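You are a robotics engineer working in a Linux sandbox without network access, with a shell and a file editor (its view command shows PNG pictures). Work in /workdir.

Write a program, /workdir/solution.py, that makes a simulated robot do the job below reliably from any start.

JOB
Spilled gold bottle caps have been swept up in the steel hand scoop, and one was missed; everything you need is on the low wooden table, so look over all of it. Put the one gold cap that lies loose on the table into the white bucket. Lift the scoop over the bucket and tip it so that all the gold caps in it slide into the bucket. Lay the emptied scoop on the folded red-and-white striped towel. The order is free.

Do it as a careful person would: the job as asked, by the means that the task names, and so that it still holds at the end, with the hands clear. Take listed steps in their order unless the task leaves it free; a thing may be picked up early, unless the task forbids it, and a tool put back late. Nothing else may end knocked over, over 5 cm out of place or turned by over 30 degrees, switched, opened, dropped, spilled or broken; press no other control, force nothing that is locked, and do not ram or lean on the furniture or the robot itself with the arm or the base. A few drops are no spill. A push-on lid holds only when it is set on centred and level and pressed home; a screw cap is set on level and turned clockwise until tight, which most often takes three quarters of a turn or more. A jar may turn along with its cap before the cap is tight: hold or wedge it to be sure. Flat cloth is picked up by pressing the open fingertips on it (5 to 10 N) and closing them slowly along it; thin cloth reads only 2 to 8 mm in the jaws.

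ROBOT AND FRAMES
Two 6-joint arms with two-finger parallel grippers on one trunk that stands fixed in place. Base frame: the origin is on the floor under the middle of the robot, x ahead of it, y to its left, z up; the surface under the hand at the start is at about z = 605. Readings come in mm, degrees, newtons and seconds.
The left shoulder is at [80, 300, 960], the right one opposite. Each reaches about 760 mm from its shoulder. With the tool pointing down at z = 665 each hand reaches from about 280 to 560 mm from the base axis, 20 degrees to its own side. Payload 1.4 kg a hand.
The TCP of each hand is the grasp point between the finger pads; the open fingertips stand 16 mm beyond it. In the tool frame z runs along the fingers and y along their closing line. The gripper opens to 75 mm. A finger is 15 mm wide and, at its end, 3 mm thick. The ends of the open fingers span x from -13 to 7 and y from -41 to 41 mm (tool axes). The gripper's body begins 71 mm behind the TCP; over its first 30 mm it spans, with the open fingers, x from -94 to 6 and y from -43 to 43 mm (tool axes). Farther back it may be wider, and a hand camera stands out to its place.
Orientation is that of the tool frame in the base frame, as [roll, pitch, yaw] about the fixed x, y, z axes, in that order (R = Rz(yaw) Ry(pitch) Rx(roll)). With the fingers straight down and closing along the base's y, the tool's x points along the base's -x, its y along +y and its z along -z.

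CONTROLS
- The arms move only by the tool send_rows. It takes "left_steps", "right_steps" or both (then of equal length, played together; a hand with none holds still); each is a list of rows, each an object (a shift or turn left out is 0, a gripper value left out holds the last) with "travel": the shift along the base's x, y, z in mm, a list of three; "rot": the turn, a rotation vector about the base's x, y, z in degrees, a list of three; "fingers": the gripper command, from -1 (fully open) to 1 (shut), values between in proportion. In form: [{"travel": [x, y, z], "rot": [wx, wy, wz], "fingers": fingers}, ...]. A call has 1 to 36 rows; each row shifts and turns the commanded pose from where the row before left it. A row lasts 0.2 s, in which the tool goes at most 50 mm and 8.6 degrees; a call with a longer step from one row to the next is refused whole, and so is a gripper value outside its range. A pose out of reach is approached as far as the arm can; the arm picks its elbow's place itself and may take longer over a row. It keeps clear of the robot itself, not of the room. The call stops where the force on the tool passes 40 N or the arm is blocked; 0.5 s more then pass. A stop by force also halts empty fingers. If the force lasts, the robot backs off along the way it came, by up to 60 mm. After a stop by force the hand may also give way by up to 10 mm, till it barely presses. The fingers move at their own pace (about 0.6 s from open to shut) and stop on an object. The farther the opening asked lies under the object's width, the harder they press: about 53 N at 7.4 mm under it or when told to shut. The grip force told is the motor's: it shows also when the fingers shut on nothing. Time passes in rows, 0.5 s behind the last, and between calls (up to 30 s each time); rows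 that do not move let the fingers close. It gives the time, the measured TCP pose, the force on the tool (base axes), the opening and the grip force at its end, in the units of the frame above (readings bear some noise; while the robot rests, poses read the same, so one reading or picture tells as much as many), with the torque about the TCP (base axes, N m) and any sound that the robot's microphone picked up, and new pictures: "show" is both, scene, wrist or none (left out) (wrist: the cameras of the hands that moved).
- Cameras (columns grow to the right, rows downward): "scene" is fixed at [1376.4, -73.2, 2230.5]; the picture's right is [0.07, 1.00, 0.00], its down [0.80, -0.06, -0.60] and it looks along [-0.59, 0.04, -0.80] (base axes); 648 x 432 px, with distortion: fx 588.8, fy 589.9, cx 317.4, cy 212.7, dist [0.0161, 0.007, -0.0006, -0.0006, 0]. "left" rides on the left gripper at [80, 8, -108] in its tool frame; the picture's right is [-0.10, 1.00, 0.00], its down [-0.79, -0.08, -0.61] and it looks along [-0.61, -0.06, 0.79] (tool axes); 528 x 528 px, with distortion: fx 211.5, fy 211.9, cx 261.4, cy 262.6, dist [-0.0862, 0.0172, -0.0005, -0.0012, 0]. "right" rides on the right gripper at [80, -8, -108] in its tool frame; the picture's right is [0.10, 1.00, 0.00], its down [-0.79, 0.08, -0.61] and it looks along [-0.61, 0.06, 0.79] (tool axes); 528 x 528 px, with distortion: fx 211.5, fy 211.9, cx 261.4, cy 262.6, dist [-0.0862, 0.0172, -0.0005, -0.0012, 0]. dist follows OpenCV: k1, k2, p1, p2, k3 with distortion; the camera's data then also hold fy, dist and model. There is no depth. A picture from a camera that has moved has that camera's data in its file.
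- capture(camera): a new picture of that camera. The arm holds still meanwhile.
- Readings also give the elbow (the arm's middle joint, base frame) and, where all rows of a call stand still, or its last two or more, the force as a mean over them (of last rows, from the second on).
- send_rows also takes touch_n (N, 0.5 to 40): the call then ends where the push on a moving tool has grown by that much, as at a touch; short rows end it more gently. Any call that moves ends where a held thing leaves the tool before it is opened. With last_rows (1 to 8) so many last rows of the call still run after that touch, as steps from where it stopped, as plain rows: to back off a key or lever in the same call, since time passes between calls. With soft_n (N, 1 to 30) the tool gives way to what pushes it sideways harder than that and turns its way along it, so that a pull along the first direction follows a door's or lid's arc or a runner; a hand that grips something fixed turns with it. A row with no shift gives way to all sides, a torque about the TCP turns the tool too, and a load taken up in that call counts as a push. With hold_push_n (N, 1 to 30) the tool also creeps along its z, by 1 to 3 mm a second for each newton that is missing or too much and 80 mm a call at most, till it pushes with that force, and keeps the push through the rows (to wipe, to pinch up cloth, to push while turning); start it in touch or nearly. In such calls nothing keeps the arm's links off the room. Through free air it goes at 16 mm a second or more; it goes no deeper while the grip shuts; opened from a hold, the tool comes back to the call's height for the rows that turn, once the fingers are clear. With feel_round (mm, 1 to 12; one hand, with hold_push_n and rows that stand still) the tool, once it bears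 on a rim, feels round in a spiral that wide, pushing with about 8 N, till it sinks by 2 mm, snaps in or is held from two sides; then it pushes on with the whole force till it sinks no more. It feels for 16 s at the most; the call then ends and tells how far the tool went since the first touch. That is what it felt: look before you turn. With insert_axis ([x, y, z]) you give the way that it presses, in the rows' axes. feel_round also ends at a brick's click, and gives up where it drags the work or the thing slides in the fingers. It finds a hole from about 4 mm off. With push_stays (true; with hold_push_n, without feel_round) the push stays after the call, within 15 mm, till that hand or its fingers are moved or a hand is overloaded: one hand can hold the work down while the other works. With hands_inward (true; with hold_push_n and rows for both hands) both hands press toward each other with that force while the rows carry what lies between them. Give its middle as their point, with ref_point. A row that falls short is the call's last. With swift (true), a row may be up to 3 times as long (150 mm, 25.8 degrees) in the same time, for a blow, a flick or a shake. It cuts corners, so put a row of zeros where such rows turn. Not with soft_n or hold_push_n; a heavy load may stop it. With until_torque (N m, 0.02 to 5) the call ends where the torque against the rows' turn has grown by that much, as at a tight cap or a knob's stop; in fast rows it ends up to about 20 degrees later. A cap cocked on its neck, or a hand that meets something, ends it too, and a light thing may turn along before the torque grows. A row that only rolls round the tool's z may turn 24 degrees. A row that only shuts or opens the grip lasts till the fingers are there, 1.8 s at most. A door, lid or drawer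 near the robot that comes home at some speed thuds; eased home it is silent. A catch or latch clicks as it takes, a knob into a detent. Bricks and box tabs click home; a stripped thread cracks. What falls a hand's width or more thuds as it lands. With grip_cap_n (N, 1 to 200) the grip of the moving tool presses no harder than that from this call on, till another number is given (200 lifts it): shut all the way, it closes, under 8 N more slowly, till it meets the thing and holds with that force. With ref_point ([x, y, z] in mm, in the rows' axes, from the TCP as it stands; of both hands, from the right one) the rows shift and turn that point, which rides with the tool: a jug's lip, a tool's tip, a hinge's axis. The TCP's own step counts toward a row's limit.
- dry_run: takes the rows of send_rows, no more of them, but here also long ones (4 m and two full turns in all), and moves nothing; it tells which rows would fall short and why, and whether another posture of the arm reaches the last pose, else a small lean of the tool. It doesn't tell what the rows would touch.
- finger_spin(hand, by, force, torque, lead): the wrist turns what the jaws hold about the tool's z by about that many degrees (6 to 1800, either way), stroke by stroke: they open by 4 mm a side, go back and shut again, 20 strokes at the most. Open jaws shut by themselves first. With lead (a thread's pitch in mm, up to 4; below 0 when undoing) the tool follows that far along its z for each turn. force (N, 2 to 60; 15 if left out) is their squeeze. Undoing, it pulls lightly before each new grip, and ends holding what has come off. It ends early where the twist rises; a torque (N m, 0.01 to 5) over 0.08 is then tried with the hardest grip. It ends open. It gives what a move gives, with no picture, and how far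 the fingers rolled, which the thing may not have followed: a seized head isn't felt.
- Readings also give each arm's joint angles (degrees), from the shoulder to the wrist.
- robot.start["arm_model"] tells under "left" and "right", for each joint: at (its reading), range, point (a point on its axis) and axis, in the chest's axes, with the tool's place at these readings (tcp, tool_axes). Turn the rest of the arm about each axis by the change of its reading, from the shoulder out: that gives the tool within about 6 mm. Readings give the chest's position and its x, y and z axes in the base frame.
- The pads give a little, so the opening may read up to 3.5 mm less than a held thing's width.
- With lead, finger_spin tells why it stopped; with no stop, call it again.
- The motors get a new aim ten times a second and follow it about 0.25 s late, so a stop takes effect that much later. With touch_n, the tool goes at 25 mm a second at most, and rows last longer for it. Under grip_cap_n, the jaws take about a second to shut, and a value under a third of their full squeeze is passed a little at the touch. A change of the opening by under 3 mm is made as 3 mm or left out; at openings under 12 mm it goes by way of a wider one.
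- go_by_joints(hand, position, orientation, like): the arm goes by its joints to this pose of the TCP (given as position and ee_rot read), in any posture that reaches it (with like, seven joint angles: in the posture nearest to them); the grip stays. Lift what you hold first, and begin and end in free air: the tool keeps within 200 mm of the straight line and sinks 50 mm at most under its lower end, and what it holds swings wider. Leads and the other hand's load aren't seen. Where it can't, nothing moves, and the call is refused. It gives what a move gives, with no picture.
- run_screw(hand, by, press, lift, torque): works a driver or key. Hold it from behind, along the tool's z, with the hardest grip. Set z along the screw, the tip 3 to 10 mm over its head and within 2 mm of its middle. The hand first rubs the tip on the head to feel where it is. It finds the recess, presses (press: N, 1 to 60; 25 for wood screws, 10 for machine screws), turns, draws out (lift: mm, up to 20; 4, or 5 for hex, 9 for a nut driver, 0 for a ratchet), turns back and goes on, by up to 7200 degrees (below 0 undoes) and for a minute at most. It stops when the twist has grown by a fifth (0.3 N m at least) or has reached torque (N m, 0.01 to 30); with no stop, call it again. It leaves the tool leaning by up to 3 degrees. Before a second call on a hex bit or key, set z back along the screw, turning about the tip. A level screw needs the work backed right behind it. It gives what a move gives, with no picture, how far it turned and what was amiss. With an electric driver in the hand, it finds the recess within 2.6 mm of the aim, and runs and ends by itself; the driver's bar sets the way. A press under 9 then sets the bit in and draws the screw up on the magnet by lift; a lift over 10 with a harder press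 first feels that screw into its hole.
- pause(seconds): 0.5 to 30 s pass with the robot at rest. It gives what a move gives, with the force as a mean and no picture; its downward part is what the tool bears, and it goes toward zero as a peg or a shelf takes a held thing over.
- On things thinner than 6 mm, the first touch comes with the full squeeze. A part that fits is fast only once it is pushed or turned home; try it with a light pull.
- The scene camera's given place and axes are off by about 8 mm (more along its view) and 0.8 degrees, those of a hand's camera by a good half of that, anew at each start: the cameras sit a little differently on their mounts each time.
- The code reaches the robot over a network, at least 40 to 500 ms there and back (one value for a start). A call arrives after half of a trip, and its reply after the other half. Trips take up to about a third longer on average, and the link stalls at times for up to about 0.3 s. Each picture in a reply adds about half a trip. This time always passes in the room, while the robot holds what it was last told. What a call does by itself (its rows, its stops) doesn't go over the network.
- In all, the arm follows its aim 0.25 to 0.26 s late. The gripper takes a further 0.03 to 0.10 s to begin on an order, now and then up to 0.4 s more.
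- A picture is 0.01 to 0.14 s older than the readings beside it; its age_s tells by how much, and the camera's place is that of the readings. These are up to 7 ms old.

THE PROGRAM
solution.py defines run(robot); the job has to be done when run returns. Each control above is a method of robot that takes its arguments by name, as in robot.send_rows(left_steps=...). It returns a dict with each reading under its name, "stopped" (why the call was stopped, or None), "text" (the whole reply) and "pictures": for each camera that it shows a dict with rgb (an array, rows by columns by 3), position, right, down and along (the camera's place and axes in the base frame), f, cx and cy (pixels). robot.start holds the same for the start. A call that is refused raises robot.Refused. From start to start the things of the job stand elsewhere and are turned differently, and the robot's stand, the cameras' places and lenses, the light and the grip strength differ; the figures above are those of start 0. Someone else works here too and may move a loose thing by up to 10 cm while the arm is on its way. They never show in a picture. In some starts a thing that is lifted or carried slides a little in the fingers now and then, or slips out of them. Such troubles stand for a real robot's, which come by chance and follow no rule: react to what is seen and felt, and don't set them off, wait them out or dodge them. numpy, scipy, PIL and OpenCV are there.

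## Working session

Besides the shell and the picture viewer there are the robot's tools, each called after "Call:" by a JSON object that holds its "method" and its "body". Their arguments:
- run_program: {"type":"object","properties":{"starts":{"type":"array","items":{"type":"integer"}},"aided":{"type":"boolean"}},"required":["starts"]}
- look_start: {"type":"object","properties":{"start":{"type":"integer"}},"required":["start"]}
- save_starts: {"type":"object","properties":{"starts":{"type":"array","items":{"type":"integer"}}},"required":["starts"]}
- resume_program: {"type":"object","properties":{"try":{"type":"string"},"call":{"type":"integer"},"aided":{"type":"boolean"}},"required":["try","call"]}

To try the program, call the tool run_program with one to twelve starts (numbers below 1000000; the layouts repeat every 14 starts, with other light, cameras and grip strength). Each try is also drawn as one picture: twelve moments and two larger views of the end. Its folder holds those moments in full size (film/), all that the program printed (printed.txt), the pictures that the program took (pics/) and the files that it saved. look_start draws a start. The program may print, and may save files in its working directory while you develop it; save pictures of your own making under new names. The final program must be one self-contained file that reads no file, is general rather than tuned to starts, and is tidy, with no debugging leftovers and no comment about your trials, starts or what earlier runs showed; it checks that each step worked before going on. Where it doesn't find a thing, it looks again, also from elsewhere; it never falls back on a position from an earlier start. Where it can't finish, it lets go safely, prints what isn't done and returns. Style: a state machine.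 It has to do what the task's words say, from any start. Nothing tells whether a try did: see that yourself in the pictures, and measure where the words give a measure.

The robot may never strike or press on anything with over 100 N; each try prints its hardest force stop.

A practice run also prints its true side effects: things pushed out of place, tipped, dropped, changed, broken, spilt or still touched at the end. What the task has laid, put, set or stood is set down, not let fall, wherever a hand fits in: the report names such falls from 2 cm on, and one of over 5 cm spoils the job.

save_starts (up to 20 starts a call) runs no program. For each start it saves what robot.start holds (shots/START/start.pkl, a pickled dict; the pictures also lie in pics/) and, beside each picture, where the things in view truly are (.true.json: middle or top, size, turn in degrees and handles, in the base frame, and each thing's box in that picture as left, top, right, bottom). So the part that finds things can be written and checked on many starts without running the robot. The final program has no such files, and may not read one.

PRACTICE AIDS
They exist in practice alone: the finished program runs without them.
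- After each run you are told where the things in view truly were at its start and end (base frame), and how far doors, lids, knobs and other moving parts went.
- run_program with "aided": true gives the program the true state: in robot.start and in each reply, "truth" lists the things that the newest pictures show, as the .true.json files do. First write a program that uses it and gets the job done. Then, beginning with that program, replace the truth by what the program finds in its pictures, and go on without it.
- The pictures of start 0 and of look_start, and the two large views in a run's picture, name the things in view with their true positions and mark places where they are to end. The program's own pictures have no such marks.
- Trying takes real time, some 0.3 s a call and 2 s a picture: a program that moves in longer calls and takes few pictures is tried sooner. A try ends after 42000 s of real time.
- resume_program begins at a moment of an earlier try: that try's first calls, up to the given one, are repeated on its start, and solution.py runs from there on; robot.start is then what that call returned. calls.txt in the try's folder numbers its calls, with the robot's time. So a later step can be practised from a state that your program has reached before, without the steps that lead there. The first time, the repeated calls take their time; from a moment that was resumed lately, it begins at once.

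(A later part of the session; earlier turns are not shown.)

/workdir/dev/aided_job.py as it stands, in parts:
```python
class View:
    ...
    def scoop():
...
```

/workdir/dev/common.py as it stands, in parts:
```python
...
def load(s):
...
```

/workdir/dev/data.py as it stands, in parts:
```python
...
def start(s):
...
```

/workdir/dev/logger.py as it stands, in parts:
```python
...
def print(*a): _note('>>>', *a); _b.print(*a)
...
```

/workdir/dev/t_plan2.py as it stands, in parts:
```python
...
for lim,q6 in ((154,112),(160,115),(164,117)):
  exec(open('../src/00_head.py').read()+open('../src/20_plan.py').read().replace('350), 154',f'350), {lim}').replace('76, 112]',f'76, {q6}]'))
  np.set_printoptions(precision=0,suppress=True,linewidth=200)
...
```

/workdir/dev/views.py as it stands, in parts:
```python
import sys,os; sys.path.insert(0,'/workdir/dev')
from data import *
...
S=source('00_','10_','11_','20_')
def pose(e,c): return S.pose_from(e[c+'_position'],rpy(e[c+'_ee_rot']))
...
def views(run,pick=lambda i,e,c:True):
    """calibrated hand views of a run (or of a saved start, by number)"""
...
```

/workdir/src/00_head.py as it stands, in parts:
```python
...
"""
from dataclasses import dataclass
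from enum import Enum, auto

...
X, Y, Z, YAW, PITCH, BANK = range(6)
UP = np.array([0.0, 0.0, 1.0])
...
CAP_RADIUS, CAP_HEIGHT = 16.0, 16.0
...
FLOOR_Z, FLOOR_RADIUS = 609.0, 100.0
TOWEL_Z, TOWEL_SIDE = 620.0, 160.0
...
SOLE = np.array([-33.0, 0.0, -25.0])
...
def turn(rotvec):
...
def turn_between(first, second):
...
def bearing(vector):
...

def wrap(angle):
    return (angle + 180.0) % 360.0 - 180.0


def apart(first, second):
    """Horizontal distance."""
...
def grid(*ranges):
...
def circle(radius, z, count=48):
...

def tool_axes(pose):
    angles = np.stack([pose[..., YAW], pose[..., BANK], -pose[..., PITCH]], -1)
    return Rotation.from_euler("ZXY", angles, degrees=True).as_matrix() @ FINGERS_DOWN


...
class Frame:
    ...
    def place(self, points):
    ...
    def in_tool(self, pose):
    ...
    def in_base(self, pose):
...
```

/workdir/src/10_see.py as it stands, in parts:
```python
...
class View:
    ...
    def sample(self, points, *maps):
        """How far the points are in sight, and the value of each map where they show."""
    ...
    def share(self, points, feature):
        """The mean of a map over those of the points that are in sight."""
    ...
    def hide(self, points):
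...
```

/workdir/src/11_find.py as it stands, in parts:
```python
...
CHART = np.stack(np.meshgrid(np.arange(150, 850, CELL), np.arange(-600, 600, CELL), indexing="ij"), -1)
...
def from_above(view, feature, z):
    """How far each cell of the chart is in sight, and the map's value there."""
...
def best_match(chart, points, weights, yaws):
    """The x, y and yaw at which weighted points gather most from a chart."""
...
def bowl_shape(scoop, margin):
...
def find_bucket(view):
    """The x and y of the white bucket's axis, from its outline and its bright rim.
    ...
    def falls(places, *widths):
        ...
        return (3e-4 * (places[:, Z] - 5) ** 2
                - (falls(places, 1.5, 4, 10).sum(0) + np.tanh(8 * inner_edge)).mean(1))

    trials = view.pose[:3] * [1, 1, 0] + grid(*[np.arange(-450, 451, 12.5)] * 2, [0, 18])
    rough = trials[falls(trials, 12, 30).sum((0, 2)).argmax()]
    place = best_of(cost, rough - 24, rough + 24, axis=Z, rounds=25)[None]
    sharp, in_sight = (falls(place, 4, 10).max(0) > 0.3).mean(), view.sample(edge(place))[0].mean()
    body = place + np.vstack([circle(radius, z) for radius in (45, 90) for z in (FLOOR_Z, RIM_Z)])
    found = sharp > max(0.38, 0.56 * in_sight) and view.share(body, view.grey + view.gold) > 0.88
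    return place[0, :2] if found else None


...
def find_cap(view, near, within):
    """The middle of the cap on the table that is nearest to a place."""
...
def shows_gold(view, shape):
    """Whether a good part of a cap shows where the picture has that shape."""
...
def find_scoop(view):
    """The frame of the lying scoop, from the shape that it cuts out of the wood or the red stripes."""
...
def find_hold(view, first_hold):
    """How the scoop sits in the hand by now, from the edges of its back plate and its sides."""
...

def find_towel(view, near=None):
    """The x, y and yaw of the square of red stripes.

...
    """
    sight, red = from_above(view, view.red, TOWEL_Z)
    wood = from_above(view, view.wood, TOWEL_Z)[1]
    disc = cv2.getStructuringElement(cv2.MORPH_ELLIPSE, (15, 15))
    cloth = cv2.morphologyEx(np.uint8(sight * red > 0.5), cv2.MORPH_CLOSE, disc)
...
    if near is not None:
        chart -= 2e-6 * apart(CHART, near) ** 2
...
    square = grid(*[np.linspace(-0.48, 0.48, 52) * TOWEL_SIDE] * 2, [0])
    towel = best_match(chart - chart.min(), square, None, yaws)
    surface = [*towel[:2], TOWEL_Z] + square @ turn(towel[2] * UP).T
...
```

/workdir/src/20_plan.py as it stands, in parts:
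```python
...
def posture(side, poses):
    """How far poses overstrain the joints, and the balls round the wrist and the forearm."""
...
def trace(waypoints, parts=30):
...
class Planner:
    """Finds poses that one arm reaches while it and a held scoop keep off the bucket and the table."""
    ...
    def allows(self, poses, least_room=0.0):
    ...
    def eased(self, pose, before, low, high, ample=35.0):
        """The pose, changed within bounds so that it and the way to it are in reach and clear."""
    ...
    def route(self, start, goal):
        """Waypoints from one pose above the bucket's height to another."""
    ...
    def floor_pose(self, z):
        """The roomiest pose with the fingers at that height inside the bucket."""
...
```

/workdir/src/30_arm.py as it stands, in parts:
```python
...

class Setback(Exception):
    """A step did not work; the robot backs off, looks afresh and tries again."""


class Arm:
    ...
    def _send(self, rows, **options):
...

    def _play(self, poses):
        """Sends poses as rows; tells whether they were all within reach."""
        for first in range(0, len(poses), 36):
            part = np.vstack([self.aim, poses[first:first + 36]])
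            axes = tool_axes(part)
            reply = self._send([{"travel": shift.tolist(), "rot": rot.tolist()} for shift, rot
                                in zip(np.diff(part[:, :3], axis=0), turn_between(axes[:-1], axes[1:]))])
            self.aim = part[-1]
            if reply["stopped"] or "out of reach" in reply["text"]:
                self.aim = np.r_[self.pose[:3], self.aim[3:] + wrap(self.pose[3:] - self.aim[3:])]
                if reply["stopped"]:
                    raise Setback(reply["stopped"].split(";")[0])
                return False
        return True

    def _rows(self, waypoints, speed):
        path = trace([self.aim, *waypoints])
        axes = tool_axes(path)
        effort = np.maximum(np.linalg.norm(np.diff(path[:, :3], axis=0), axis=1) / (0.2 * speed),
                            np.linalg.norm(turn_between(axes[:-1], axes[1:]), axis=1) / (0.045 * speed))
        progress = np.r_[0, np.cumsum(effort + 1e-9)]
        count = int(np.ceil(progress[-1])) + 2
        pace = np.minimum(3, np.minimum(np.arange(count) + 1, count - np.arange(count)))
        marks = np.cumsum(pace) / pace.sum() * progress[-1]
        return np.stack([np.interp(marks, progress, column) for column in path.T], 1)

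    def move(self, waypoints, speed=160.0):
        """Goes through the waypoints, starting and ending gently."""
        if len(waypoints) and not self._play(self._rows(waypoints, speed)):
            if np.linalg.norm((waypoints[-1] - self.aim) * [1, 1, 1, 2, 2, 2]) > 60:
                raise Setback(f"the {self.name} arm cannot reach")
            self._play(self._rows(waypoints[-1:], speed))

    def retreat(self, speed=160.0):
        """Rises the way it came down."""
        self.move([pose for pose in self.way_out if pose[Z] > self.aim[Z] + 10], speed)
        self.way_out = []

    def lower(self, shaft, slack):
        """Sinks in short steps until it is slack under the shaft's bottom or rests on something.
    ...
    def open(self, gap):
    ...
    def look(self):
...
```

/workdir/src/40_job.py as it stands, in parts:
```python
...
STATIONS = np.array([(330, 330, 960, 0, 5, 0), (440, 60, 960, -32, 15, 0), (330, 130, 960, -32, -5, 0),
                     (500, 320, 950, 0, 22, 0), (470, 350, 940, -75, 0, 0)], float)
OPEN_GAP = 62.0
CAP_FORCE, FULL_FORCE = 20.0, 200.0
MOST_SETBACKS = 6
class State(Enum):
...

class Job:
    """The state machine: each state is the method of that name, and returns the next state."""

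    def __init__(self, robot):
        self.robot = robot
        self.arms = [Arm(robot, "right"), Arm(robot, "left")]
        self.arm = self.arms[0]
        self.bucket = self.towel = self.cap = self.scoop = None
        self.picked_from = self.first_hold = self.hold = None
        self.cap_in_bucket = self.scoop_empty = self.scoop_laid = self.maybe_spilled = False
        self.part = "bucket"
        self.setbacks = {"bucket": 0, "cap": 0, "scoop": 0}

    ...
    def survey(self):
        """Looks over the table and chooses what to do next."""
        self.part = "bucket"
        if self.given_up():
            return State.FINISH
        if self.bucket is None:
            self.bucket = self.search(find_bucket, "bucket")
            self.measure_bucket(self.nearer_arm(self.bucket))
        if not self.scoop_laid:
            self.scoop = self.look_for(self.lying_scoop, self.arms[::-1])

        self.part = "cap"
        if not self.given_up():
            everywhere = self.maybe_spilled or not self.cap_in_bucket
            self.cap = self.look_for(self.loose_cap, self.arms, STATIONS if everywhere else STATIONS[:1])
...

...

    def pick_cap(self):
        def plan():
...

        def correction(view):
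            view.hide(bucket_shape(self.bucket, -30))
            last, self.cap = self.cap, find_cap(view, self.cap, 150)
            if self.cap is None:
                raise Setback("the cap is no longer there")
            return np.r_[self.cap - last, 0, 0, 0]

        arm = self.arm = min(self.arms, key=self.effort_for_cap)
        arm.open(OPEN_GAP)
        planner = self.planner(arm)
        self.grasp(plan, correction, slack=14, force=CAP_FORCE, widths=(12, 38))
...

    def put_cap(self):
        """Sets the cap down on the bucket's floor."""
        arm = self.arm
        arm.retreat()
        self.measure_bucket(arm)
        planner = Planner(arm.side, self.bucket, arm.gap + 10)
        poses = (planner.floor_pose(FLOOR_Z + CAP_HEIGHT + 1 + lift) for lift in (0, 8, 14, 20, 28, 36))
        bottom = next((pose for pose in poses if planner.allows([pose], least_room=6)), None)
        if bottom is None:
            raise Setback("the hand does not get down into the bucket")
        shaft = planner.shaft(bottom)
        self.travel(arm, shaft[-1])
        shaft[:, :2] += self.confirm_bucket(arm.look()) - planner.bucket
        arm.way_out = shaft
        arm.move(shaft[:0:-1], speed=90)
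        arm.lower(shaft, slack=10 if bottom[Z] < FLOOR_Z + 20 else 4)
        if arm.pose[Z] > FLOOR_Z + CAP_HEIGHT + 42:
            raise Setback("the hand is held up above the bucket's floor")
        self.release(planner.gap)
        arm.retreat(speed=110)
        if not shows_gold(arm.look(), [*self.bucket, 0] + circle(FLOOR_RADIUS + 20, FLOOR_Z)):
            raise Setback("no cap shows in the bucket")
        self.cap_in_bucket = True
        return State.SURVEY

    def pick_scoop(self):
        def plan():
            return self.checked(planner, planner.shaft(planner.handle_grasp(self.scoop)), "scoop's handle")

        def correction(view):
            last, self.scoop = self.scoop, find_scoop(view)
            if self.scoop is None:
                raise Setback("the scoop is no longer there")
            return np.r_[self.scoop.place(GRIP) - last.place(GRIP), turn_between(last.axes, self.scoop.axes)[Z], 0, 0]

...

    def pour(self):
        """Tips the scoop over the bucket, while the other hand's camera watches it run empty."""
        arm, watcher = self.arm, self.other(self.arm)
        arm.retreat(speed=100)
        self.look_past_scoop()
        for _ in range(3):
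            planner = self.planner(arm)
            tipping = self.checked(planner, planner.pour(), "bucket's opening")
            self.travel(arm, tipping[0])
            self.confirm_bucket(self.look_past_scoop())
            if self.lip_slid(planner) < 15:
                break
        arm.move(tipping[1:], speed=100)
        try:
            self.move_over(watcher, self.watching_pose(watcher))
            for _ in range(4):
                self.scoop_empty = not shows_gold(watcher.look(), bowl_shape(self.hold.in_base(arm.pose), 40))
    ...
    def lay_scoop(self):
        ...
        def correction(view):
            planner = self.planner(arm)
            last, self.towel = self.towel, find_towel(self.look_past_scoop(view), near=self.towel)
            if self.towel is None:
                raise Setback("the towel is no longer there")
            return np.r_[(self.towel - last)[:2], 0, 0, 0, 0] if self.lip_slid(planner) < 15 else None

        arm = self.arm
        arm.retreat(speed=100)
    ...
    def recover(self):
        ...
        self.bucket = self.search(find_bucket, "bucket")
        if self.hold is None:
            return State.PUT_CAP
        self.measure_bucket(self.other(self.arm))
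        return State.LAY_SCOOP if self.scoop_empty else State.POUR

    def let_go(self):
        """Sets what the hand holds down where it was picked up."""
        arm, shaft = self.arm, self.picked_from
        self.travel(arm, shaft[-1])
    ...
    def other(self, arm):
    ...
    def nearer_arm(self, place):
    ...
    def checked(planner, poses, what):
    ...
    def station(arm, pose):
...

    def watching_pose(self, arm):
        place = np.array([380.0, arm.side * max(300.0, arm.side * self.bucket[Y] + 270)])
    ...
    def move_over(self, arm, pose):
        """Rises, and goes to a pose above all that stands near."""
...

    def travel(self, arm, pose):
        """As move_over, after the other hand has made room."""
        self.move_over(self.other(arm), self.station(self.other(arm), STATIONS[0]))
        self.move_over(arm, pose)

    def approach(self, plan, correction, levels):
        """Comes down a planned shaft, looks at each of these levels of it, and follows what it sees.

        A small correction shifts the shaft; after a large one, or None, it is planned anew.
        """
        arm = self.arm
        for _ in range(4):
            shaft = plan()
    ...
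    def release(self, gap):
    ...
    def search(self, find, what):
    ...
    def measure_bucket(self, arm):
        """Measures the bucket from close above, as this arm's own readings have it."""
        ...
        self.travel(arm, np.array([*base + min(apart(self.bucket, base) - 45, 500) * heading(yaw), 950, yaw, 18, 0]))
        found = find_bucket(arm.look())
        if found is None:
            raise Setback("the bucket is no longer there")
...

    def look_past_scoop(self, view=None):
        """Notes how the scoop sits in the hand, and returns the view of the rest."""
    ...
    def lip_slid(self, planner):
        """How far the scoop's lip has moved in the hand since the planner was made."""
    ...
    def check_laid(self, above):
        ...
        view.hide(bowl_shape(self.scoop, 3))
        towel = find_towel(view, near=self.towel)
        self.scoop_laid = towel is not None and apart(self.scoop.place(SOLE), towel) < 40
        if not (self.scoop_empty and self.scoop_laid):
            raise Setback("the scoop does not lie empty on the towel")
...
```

```bash
cd /workdir && python - <<'E'
p='src/11_find.py'; s=open(p).read()
s=s.replace("    DEBUG[:] = place[0], sharp, in_sight, view.share(body, view.grey + view.gold), falls(place, 5).mean()\n","").replace("DEBUG=[]\n","\n").replace("max(0.4, 0.65 * in_sight)","max(0.38, 0.56 * in_sight)")
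a=s.index('def find_towel')
s=s[:a]+'''def find_towel(view, near=None):
    """The x, y and yaw of the square of red stripes.

    Near a given place it may be mostly hidden: the bare wood round it then tells where it lies.
    """
    sight, red = from_above(view, view.red, TOWEL_Z)
    wood = from_above(view, view.wood, TOWEL_Z)[1]
    disc = cv2.getStructuringElement(cv2.MORPH_ELLIPSE, (15, 15))
    cloth = cv2.morphologyEx(np.uint8(sight * red > 0.5), cv2.MORPH_CLOSE, disc)
    chart = sight * np.where(cloth, 1, -0.1 - wood)
    yaws = np.arange(-45, 45, 6)
    if near is not None:
        chart -= 2e-6 * apart(CHART, near) ** 2
        yaws = near[2] + np.arange(-12, 13, 4)
    square = grid(*[np.linspace(-0.48, 0.48, 52) * TOWEL_SIDE] * 2, [0])
    towel = best_match(chart - chart.min(), square, None, yaws)
    surface = [*towel[:2], TOWEL_Z] + square @ turn(towel[2] * UP).T
    in_sight = view.sample(surface)[0].mean()
    striped = view.share(surface, view.red) > 0.15 and view.share(surface, view.grey) > 0.35
    found = striped and in_sight > 0.75 if near is None else striped or in_sight < 0.2
    return towel if found else None


'''
open(p,'w').write(s)
E
cat > dev/t_towel.py <<'E'
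import sys,time,re; sys.path.insert(0,'/workdir/dev')
from views import *
from multiprocessing import Pool
from scipy.spatial.transform import Rotation as Rot
def f(r):
    out=[]; first=None
    for v in views(r):
        tag=v.e['tag']
        if tag=='pick_scoop>grasp':
            sc=S.find_scoop(v); first=sc.in_tool(v.pose); first.origin[1]-=first.place(S.GRIP)[1]
        if tag=='lay_scoop>approach':
            h=S.find_hold(v,first) or first; v.hide(S.bowl_shape(h.in_base(v.pose),3))
            off=np.array(v.T['scoop']['centre'][:2])-h.in_base(v.pose).place(np.array([-21,0,-4.]))[:2]
            true=np.array(v.T['towel']['centre'][:2])-off
            res=[S.find_towel(v,near=np.r_[true+d,0]) for d in ((0,0),(30,30),(-30,-30),(40,-40),(-70,70))]
            out.append(f"{v.label} z{v.pose[2]:.0f} "+' '.join('None' if x is None else str((x-[*true,0]).round()) for x in res))
    return out
with Pool() as p: print('\n'.join(sum(p.map(f,sys.argv[1:]),[])).replace('.',''))
E
python dev/t_towel.py 008_start4 008_start31
```

```text
008s4/25 z742 [-18 -11   4] [-15  -5  12] [-39 -35  12] [ -9 -17  12] [-63 -14  12]
008s4/29 z742 [  1 -13  -4] [  1 -13  -4] [-17 -16   0] [  1 -13  -4] [-14 -13   4]
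008s4/33 z742 [  3 -14  -4] [  3 -14  -4] [  3 -14  -4] [  3 -14  -4] [  3 -14  -4]
008s4/34 z674 [ -2 -10   4] [ -2 -10   4] [ -2 -10   4] [ -2 -10   4] [ -2 -10   4]
008s31/25 z744 [ -4 -16   0] [ -4 -16   0] [ -4 -16   0] [ -4 -16   0] [ -4 -16   0]
008s31/29 z745 [ -3 -14   0] [ -3 -14   0] [ -3 -14   0] [ -3 -14   0] [ -3 -14   0]
008s31/30 z738 [ -7 -13  -4] [ -7 -13  -4] [ -7 -13  -4] [ -4 -16   0] [-22 -16   0]
008s31/34 z745 [ -3 -15   0] [ -3 -15   0] [ -3 -15   0] [ -3 -15   0] [ -3 -15   0]
008s31/35 z736 [ -4 -16   0] [ -4 -16   0] [ -4 -16   0] [ -4 -16   0] [-19 -16   0]
008s31/39 z745 [ -3 -14   0] [ -3 -14   0] [ -3 -14   0] [ -3 -14   0] [ -3 -14   0]
008s31/40 z737 [ -4 -15   0] [ -4 -15   0] [-19 -15   0] [ -4 -15   0] [-19 -15   0]
008s31/44 z745 [ -4 -14   0] [ -4 -14   0] [ -4 -14   0] [ -4 -14   0] [ -4 -14   0]
008s31/45 z737 [ -4 -13   0] [ -4 -13   0] [ -4 -13   0] [ -4 -13   0] [-19 -13   0]
008s31/49 z746 [ -3 -15   0] [ -3 -15   0] [ -3 -15   0] [ -3 -15   0] [ -3 -15   0]
008s31/50 z737 [ -4 -16   0] [ -4 -13  -4] [ -4 -16   0] [ -4 -16   0] [ -7 -13  -4]
```

```bash
cd /workdir && python - <<'E'
p='src/00_head.py'; s=open(p).read()
s=s.replace('"""\nfrom dataclasses','"""\nimport re\nfrom dataclasses')
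open(p,'w').write(s)

p='src/30_arm.py'; s=open(p).read()
a=s.index('    def _play'); b=s.index('    def _rows')
s=s[:a]+'''    def _play(self, poses):
        """Sends poses as rows, and goes on after a row that falls a little short."""
        while len(poses):
            part = np.vstack([self.aim, poses[:36]])
            axes = tool_axes(part)
            reply = self._send([{"travel": shift.tolist(), "rot": rot.tolist()} for shift, rot
                                in zip(np.diff(part[:, :3], axis=0), turn_between(axes[:-1], axes[1:]))])
            if reply["stopped"]:
                self.aim = self.aim + difference(self.pose, self.aim)
                raise Setback(reply["stopped"].split(";")[0])
            short = FELL_SHORT.search(reply["text"])
            row = int(short[1]) if short else len(part) - 1
            shortfall = np.repeat([float(short[2]), float(short[3])] if short else [0, 0], 3)
            error = np.clip(difference(self.pose, part[row]), -shortfall, shortfall)
            self.aim = part[row] + error
            if shortfall[X] > 25 or shortfall[YAW] > 10:
                raise Setback(f"the {self.name} arm cannot reach")
            poses = poses[row:] + np.outer(np.linspace(1, 0, len(poses) - row + 1)[1:], error)

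'''+s[b:]
a=s.index('        if len(waypoints) and not self._play'); b=s.index('    def retreat')
s=s[:a]+'''        if len(waypoints):
            self._play(self._rows(waypoints, speed))

'''+s[b:]
s=s.replace('''class Setback(Exception):''','''FELL_SHORT = re.compile(r"out of reach.*?row (\\d+).*?short by ([\\d.]+) mm and ([\\d.]+) degrees")


class Setback(Exception):''')
open(p,'w').write(s)

p='src/00_head.py'; s=open(p).read()
s=s.replace('''def wrap(angle):
    return (angle + 180.0) % 360.0 - 180.0


''','')
s=s.replace('''def tool_axes(pose):''','''def difference(pose, other):
    return np.r_[pose[:3] - other[:3], (pose[3:] - other[3:] + 180) % 360 - 180]


def tool_axes(pose):''')
open(p,'w').write(s)
E
grep -n "wrap" src/*.py; grep -rho "out of reach.*" runs/*/calls.txt runs/*/printed.txt runs/*/trace.txt | sed 's/[0-9.]\+/N/g' | sort | uniq -c | sort -rn | cut -c1-260 | head; python - <<'E'
import sys; sys.path.insert(0,'/workdir/dev')
from views import *
for b in ((500,-50),(511,-127),(600,-50),(500,0),(550,-100),(450,-180)):
    b=np.array(b,float)
    o=[]
    for x,z,pitch in ((380,1050,48),(380,1080,42),(380,1100,40),(340,1080,44),(320,1070,48)):
        place=np.array([x,-max(300,-b[1]+270)]); P=np.array([[*place,z,S.bearing(b-place),pitch,0]])
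        o.append(S.posture(-1,P)[0].round()[0])
    print(b,P[0],o)
E
```

```text
     12 out of reach, approached as far as the arm can: row N (row N: joint N at its end (N is at the shoulder); short by N mm and N degrees)']
      2 out of reach, approached as far as the arm can: row N (row N: the arm can't take that pose from this posture; short by N mm and N degrees)"]
[500. -50.] [ 320.  -320.  1070.    56.3   48.     0. ] [np.float64(0.0), np.float64(15.0), np.float64(26.0), np.float64(5.0), np.float64(0.0)]
[ 511. -127.] [ 320.  -397.  1070.    54.7   48.     0. ] [np.float64(27.0), np.float64(39.0), np.float64(51.0), np.float64(31.0), np.float64(27.0)]
[600. -50.] [ 320. -320. 1070.   44.   48.    0.] [np.float64(0.0), np.float64(0.0), np.float64(0.0), np.float64(0.0), np.float64(0.0)]
[500.   0.] [ 320. -300. 1070.   59.   48.    0.] [np.float64(0.0), np.float64(12.0), np.float64(23.0), np.float64(2.0), np.float64(0.0)]
[ 550. -100.] [ 320.  -370.  1070.    49.6   48.     0. ] [np.float64(0.0), np.float64(16.0), np.float64(27.0), np.float64(10.0), np.float64(5.0)]
[ 450. -180.] [ 320.  -450.  1070.    64.3   48.     0. ] [np.float64(100.0), np.float64(108.0), np.float64(135.0), np.float64(78.0), np.float64(78.0)]
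```

```bash
cd /workdir && python - <<'E'
p='src/40_job.py'; s=open(p).read()
def rep(a,b):
    global s
    assert s.count(a)==1,(s.count(a),a)
    s=s.replace(a,b)
def between(a,b,new):
    global s
    i=s.index(a); j=s.index(b,i); s=s[:i]+new+s[j:]
rep("self.bucket = self.towel = self.cap = self.scoop = None","self.bucket = self.watched_bucket = self.towel = self.cap = self.scoop = None")
rep('''            self.measure_bucket(self.nearer_arm(self.bucket))
''','')
rep('''key=self.effort_for_cap)
''','''key=self.effort_for_cap)
        self.measure_bucket(arm)
''')
between('    def put_cap','    def pick_scoop','''    def put_cap(self):
        """Sets the cap down on the bucket's floor."""
        def plan():
            planner = Planner(arm.side, self.bucket, arm.gap + 10)
            for lift in 0, 8, 14, 20, 28, 36:
                bottom = planner.floor_pose(FLOOR_Z + CAP_HEIGHT + 1 + lift)
                if planner.allows([bottom], least_room=6):
                    return planner.shaft(bottom)
            raise Setback("the hand does not get down into the bucket")

        def correction(view):
            last, self.bucket = self.bucket, still_there(find_bucket(view), "bucket")
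            return np.r_[self.bucket - last, 0, 0, 0, 0]

        arm = self.arm
        arm.retreat()
        shaft = self.approach(plan, correction, levels=(9,))
        arm.move(shaft[:0:-1], speed=90)
        arm.lower(shaft, slack=10 if shaft[0, Z] < FLOOR_Z + 20 else 4)
        if arm.pose[Z] > FLOOR_Z + CAP_HEIGHT + 42:
            raise Setback("the hand is held up above the bucket's floor")
        self.release(arm.gap + 10)
        arm.retreat(speed=110)
        if not shows_gold(arm.look(), [*self.bucket, 0] + circle(FLOOR_RADIUS + 20, FLOOR_Z)):
            raise Setback("no cap shows in the bucket")
        self.cap_in_bucket = True
        return State.SURVEY

''')
rep('''            last, self.cap = self.cap, find_cap(view, self.cap, 150)
            if self.cap is None:
                raise Setback("the cap is no longer there")
''','''            last, self.cap = self.cap, still_there(find_cap(view, self.cap, 150), "cap")
''')
rep('''            last, self.scoop = self.scoop, find_scoop(view)
            if self.scoop is None:
                raise Setback("the scoop is no longer there")
''','''            last, self.scoop = self.scoop, still_there(find_scoop(view), "scoop")
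''')
rep('''        if not self.scoop_laid:
            self.towel = self.search(self.whole_towel, "towel")
        self.measure_bucket(arm)
''','''        if self.towel is None:
            self.towel = self.search(self.whole_towel, "towel")
        self.measure_bucket(arm)
        self.post_watcher()
''')
between('        arm, watcher = self.arm','        try:','''        arm, watcher = self.arm, self.other(self.arm)
        arm.retreat(speed=100)
        self.look_past_scoop()
        for _ in range(3):
            planner = self.planner(arm)
            tipping = self.checked(planner, planner.pour(), "bucket's opening")
            self.travel(arm, tipping[0])
            self.look_past_scoop()
            if self.lip_slid(planner) < 15:
                break
        self.check_bucket_stayed()
        arm.move(tipping[1:], speed=100)
''')
rep('''            self.move_over(watcher, self.watching_pose(watcher))
''','')
rep('''            last, self.towel = self.towel, find_towel(self.look_past_scoop(view), near=self.towel)
            if self.towel is None:
                raise Setback("the towel is no longer there")
''','''            last, self.towel = self.towel, find_towel(self.look_past_scoop(view), near=self.towel)
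            shift = still_there(self.towel, "towel") - last
''')
rep("np.r_[(self.towel - last)[:2], 0, 0, 0, 0] if","np.r_[shift[:2], 0, 0, 0, 0] if")
between('''        self.bucket = self.search(find_bucket, "bucket")
        if self.hold is None:''','    def let_go','''        if self.hold is None:
            self.measure_bucket(self.arm)
            return State.PUT_CAP
        self.measure_bucket(self.other(self.arm))
        self.post_watcher()
        return State.LAY_SCOOP if self.scoop_empty else State.POUR

''')
between('    def watching_pose','    def approach','''    def travel(self, arm, pose):
        """Rises and goes to a pose above all that stands near, after the other hand has made room."""
        other = self.other(arm)
        goals = [(arm, pose)]
        if len(other.way_out) or other.side * other.aim[Y] < OWN_SIDE:
            goals.insert(0, (other, self.station(other, STATIONS[0])))
        for mover, goal in goals:
            mover.retreat()
            if abs(goal - mover.aim).max() > 1:
                mover.move(self.planner(mover).route(mover.aim, goal), speed=160 if self.hold is None else 120)

''')
rep("OPEN_GAP = 62.0\n","OWN_SIDE = 280.0\nOPEN_GAP = 62.0\n")
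between('''        found = find_bucket(arm.look())
        if found is None:''','    def look_past_scoop','''        self.bucket = still_there(find_bucket(arm.look()), "bucket")

    def post_watcher(self):
        """Has the free hand stand by with its camera on the bucket."""
        watcher = self.other(self.arm)
        place = np.array([370.0, watcher.side * max(300.0, watcher.side * self.bucket[Y] + 270)])
        wish = np.array([*place, 1050, bearing(self.bucket - place), 48, 0])
        play = np.array([60, 15, 20, 25, 5, 0])
        self.travel(watcher, self.planner(watcher).eased(wish, wish, wish - play, wish + play))
        self.watched_bucket = find_bucket(watcher.look())

    def check_bucket_stayed(self):
        seen = find_bucket(self.other(self.arm).look())
        if seen is not None and self.watched_bucket is not None and apart(seen, self.watched_bucket) > 15:
            self.bucket = self.bucket + seen - self.watched_bucket
            raise Setback("the bucket has been moved")

''')
rep('''        towel = find_towel(view, near=self.towel)
        self.scoop_laid = towel is not None and apart(self.scoop.place(SOLE), towel) < 40
''','''        self.towel = find_towel(view, near=self.towel)
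        self.scoop_laid = self.towel is not None and apart(self.scoop.place(SOLE), self.towel) < 40
''')
rep('''class Job:''','''def still_there(found, what):
    if found is None:
        raise Setback(f"the {what} is no longer there")
    return found


class Job:''')
open(p,'w').write(s)
E
cat > dev/sum.py <<'E'
"""one line per run: final truth and notable events"""
import sys,glob,re; sys.path.insert(0,'/workdir/dev')
from data import *
for d in sorted(sum([glob.glob('/workdir/runs/'+a+'*') for a in sys.argv[1:]],[]),key=lambda d:(d.split('/')[-1][:3],int(re.search(r'start(\d+)',d)[1]))):
    try: L=pickle.load(open(d+'/log.pkl','rb'))
    except Exception: print(d,'no log'); continue
    T0={};T={}
    for e in L:
        for t in e.get('truth') or []: T0.setdefault(t['name'],t); T[t['name']]=t
    s=int(re.search(r'start(\d+)',d)[1]); o=f"{d.split('/')[-1]} L{s%14} t{L[-1]['time']:.0f} n{L[-1]['n']}"
    if T:
        c=lambda T,n:np.array(T[n]['centre'])
        o+=f" bucket{(c(T,'bucket')-c(T0,'bucket'))[:2]} towel{(c(T,'folded tea towel')-c(T0,'folded tea towel'))[:2]} scoop-towel{c(T,'flour scoop')-c(T,'folded tea towel')} tilt{T['flour scoop']['tilt']}"
    tr=open(d+'/trace.txt').read()
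    m=re.search(r'put_cap>release>open n2 \[\s*\S+\s+\S+\s+(\S+)',tr)
    o+=f" rel{m[1] if m else '-'} short{tr.count('out of reach')} "+' | '.join(l[4:70] for l in tr.split('\n') if l.startswith('>>>') and 'is done' not in l)
    print(o)
E
dev/build dev/logger.py
```

```text
1233 solution.py
```

Call:
{"method": "run_program", "body": {"starts": [24,31,32,33,34,35,36,37], "aided": true}}

```text
start 24: the program ran to its end; ended at 172 s after 95 calls; force stops 0; side effects: none; picture: runs/010_start24/film.png
truly, at the start (base frame, mm): spare screw cap middle [523.0, -227.0, 613.0], turned -90.0 degrees; bucket middle [600.0, -50.0, 737.0], turned -90.0 degrees; flour scoop middle [550.0, 260.0, 626.0], turned 0.0 degrees; spare screw cap middle [550.0, 258.0, 622.0], turned -90.0 degrees; spare screw cap middle [514.0, 259.0, 621.0], turned -90.0 degrees; folded tea towel middle [440.0, 120.0, 613.0], turned -90.0 degrees; bucket handle middle [467.0, -50.0, 843.0], turned to 93.0 degrees (shut 93.0, open -93.0)
truly, at the end (base frame, mm): spare screw cap middle [620.0, -44.0, 617.0], turned 106.0 degrees; bucket middle [597.0, -47.0, 737.0], turned -88.0 degrees; flour scoop middle [452.0, 121.0, 642.0], turned 61.0 degrees; spare screw cap middle [564.0, -41.0, 617.0], turned 156.0 degrees; spare screw cap middle [609.0, -69.0, 625.0], turned -52.0 degrees; folded tea towel middle [440.0, 120.0, 613.0], turned -90.0 degrees; bucket handle middle [465.0, -52.0, 843.0], turned to 93.0 degrees (shut 93.0, open -93.0)
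truly, parts that move: bucket handle turns from 93 (shut) to -93 (open) degrees: 93 at the start, 93 to 93 on the way, 93 at the end
The job is done.

start 31: the program ran to its end; ended at 166 s after 96 calls; force stops 0; side effects: none; picture: runs/010_start31/film.png
truly, at the start (base frame, mm): spare screw cap middle [365.0, -329.0, 613.0], turned 62.0 degrees; bucket middle [511.0, -127.0, 737.0], turned -4.0 degrees; flour scoop middle [450.0, 260.0, 626.0], turned 0.0 degrees; spare screw cap middle [450.0, 258.0, 622.0], turned -90.0 degrees; spare screw cap middle [414.0, 259.0, 621.0], turned -90.0 degrees; folded tea towel middle [340.0, 120.0, 613.0], turned -90.0 degrees; bucket handle middle [501.0, -259.0, 843.0], turned to 93.0 degrees (shut 93.0, open -93.0)
truly, at the end (base frame, mm): bucket middle [514.0, -127.0, 737.0], turned -4.0 degrees; flour scoop middle [352.0, 115.0, 642.0], turned 43.0 degrees; folded tea towel middle [340.0, 120.0, 613.0], turned -90.0 degrees; bucket handle middle [505.0, -259.0, 843.0], turned to 93.0 degrees (shut 93.0, open -93.0)
truly, parts that move: bucket handle turns from 93 (shut) to -93 (open) degrees: 93 at the start, 93 to 93 on the way, 93 at the end
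The job is done.

start 32: the program ran to its end; ended at 165 s after 107 calls; force stops 0; side effects: none; picture: runs/010_start32/film.png
truly, at the start (base frame, mm): spare screw cap middle [501.0, -229.0, 613.0], turned 133.0 degrees; bucket middle [500.0, -50.0, 737.0], turned -90.0 degrees; flour scoop middle [450.0, 260.0, 626.0], turned 0.0 degrees; spare screw cap middle [450.0, 258.0, 622.0], turned -90.0 degrees; spare screw cap middle [414.0, 259.0, 621.0], turned -90.0 degrees; folded tea towel middle [340.0, 120.0, 613.0], turned -90.0 degrees; bucket handle middle [367.0, -50.0, 843.0], turned to 93.0 degrees (shut 93.0, open -93.0)
truly, at the end (base frame, mm): bucket middle [503.0, -50.0, 737.0], turned -90.0 degrees; flour scoop middle [351.0, 119.0, 642.0], turned 48.0 degrees; spare screw cap middle [480.0, -134.0, 627.0], turned 136.0 degrees; spare screw cap middle [439.0, -5.0, 617.0], turned -108.0 degrees; folded tea towel middle [340.0, 120.0, 613.0], turned -90.0 degrees; bucket handle middle [370.0, -50.0, 843.0], turned to 93.0 degrees (shut 93.0, open -93.0)
truly, parts that move: bucket handle turns from 93 (shut) to -93 (open) degrees: 93 at the start, 93 to 93 on the way, 93 at the end
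The job is done.

start 33: the program ran to its end; ended at 167 s after 101 calls; force stops 0; side effects: none; picture: runs/010_start33/film.png
truly, at the start (base frame, mm): spare screw cap middle [437.0, -258.0, 613.0], turned 36.0 degrees; bucket middle [550.0, -50.0, 737.0], turned -90.0 degrees; flour scoop middle [500.0, 260.0, 626.0], turned 0.0 degrees; spare screw cap middle [500.0, 258.0, 622.0], turned -90.0 degrees; spare screw cap middle [464.0, 259.0, 621.0], turned -90.0 degrees; folded tea towel middle [390.0, 120.0, 613.0], turned -90.0 degrees; bucket handle middle [417.0, -50.0, 843.0], turned to 93.0 degrees (shut 93.0, open -93.0)
truly, at the end (base frame, mm): bucket middle [550.0, -50.0, 737.0], turned -90.0 degrees; flour scoop middle [405.0, 109.0, 642.0], turned 43.0 degrees; folded tea towel middle [390.0, 120.0, 613.0], turned -90.0 degrees; bucket handle middle [417.0, -51.0, 843.0], turned to 93.0 degrees (shut 93.0, open -93.0)
truly, parts that move: bucket handle turns from 93 (shut) to -93 (open) degrees: 93 at the start, 93 to 93 on the way, 93 at the end
The job is done.

start 34: the program ran to its end; ended at 149 s after 97 calls; force stops 0; side effects: none; picture: runs/010_start34/film.png
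truly, at the start (base frame, mm): spare screw cap middle [348.0, -255.0, 613.0], turned 3.0 degrees; bucket middle [500.0, -50.0, 737.0], turned -90.0 degrees; flour scoop middle [450.0, 260.0, 626.0], turned 0.0 degrees; spare screw cap middle [450.0, 258.0, 622.0], turned -90.0 degrees; spare screw cap middle [414.0, 259.0, 621.0], turned -90.0 degrees; folded tea towel middle [340.0, 120.0, 613.0], turned -90.0 degrees; bucket handle middle [367.0, -50.0, 843.0], turned to 93.0 degrees (shut 93.0, open -93.0)
truly, at the end (base frame, mm): bucket middle [479.0, -99.0, 737.0], turned -96.0 degrees; flour scoop middle [354.0, 117.0, 642.0], turned 50.0 degrees; spare screw cap middle [399.0, -113.0, 617.0], turned -43.0 degrees; folded tea towel middle [340.0, 120.0, 613.0], turned -90.0 degrees; bucket handle middle [347.0, -85.0, 843.0], turned to 93.0 degrees (shut 93.0, open -93.0)
truly, parts that move: bucket handle turns from 93 (shut) to -93 (open) degrees: 93 at the start, 93 to 93 on the way, 93 at the end
The job is done.

start 35: the program ran to its end; ended at 426 s after 274 calls; force stops 0; side effects: spare cap on the floor; picture: runs/010_start35/film.png
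truly, at the start (base frame, mm): spare screw cap middle [395.0, -201.0, 613.0], turned 62.0 degrees; bucket middle [500.0, 0.0, 737.0], turned -90.0 degrees; flour scoop middle [450.0, 310.0, 626.0], turned 0.0 degrees; spare screw cap middle [450.0, 308.0, 622.0], turned -90.0 degrees; spare screw cap middle [414.0, 309.0, 621.0], turned -90.0 degrees; folded tea towel middle [340.0, 170.0, 613.0], turned -90.0 degrees; bucket handle middle [367.0, 0.0, 843.0], turned to 93.0 degrees (shut 93.0, open -93.0)
truly, at the end (base frame, mm): bucket middle [502.0, 1.0, 737.0], turned -90.0 degrees; flour scoop middle [362.0, 391.0, 626.0], turned -176.0 degrees; spare screw cap middle [441.0, 340.0, 621.0], turned 103.0 degrees; spare screw cap middle [170.0, 235.0, 8.0], turned -139.0 degrees; folded tea towel middle [340.0, 170.0, 613.0], turned -90.0 degrees; bucket handle middle [369.0, 0.0, 843.0], turned to 93.0 degrees (shut 93.0, open -93.0)
truly, parts that move: bucket handle turns from 93 (shut) to -93 (open) degrees: 93 at the start, 93 to 93 on the way, 93 at the end
PUT_CAP: stopped in row 6 (right hand): the held thing left the tool
POUR: stopped in row 18 (left hand): the held thing left the tool
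PICK_SCOOP: the arm does not get at the scoop's handle
PICK_SCOOP: the arm does not get at the scoop's handle
PICK_SCOOP: the arm does not get at the scoop's handle
PICK_SCOOP: the arm does not get at the scoop's handle
PICK_SCOOP: the arm does not get at the scoop's handle
Not done: the scoop is not emptied into the bucket; the scoop is not on the towel.

start 36: the program ran to its end; ended at 199 s after 95 calls; force stops 0; side effects: none; picture: runs/010_start36/film.png
truly, at the start (base frame, mm): spare screw cap middle [317.0, -263.0, 613.0], turned -74.0 degrees; bucket middle [500.0, -50.0, 737.0], turned -90.0 degrees; flour scoop middle [450.0, 260.0, 626.0], turned 0.0 degrees; spare screw cap middle [450.0, 258.0, 622.0], turned -90.0 degrees; spare screw cap middle [414.0, 259.0, 621.0], turned -90.0 degrees; folded tea towel middle [340.0, 120.0, 613.0], turned -90.0 degrees; bucket handle middle [367.0, -50.0, 843.0], turned to 93.0 degrees (shut 93.0, open -93.0)
truly, at the end (base frame, mm): spare screw cap middle [538.0, -89.0, 617.0], turned 103.0 degrees; bucket middle [501.0, -50.0, 737.0], turned -90.0 degrees; flour scoop middle [350.0, 116.0, 642.0], turned 46.0 degrees; spare screw cap middle [461.0, 22.0, 617.0], turned 66.0 degrees; spare screw cap middle [450.0, -109.0, 617.0], turned -35.0 degrees; folded tea towel middle [340.0, 120.0, 613.0], turned -90.0 degrees; bucket handle middle [368.0, -51.0, 843.0], turned to 93.0 degrees (shut 93.0, open -93.0)
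truly, parts that move: bucket handle turns from 93 (shut) to -93 (open) degrees: 93 at the start, 93 to 93 on the way, 93 at the end
The job is done.

start 37: the program ran to its end; ended at 169 s after 99 calls; force stops 0; side effects: none; picture: runs/010_start37/film.png
truly, at the start (base frame, mm): spare screw cap middle [417.0, -272.0, 613.0], turned -173.0 degrees; bucket middle [550.0, -100.0, 737.0], turned -90.0 degrees; flour scoop middle [500.0, 210.0, 626.0], turned 0.0 degrees; spare screw cap middle [500.0, 208.0, 622.0], turned -90.0 degrees; spare screw cap middle [464.0, 209.0, 621.0], turned -90.0 degrees; folded tea towel middle [390.0, 70.0, 613.0], turned -90.0 degrees; bucket handle middle [417.0, -100.0, 843.0], turned to 93.0 degrees (shut 93.0, open -93.0)
truly, at the end (base frame, mm): bucket middle [551.0, -100.0, 737.0], turned -90.0 degrees; flour scoop middle [396.0, 68.0, 643.0], turned 48.0 degrees; folded tea towel middle [390.0, 70.0, 613.0], turned -90.0 degrees; bucket handle middle [418.0, -100.0, 843.0], turned to 93.0 degrees (shut 93.0, open -93.0)
truly, parts that move: bucket handle turns from 93 (shut) to -93 (open) degrees: 93 at the start, 93 to 93 on the way, 93 at the end
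The job is done.
```

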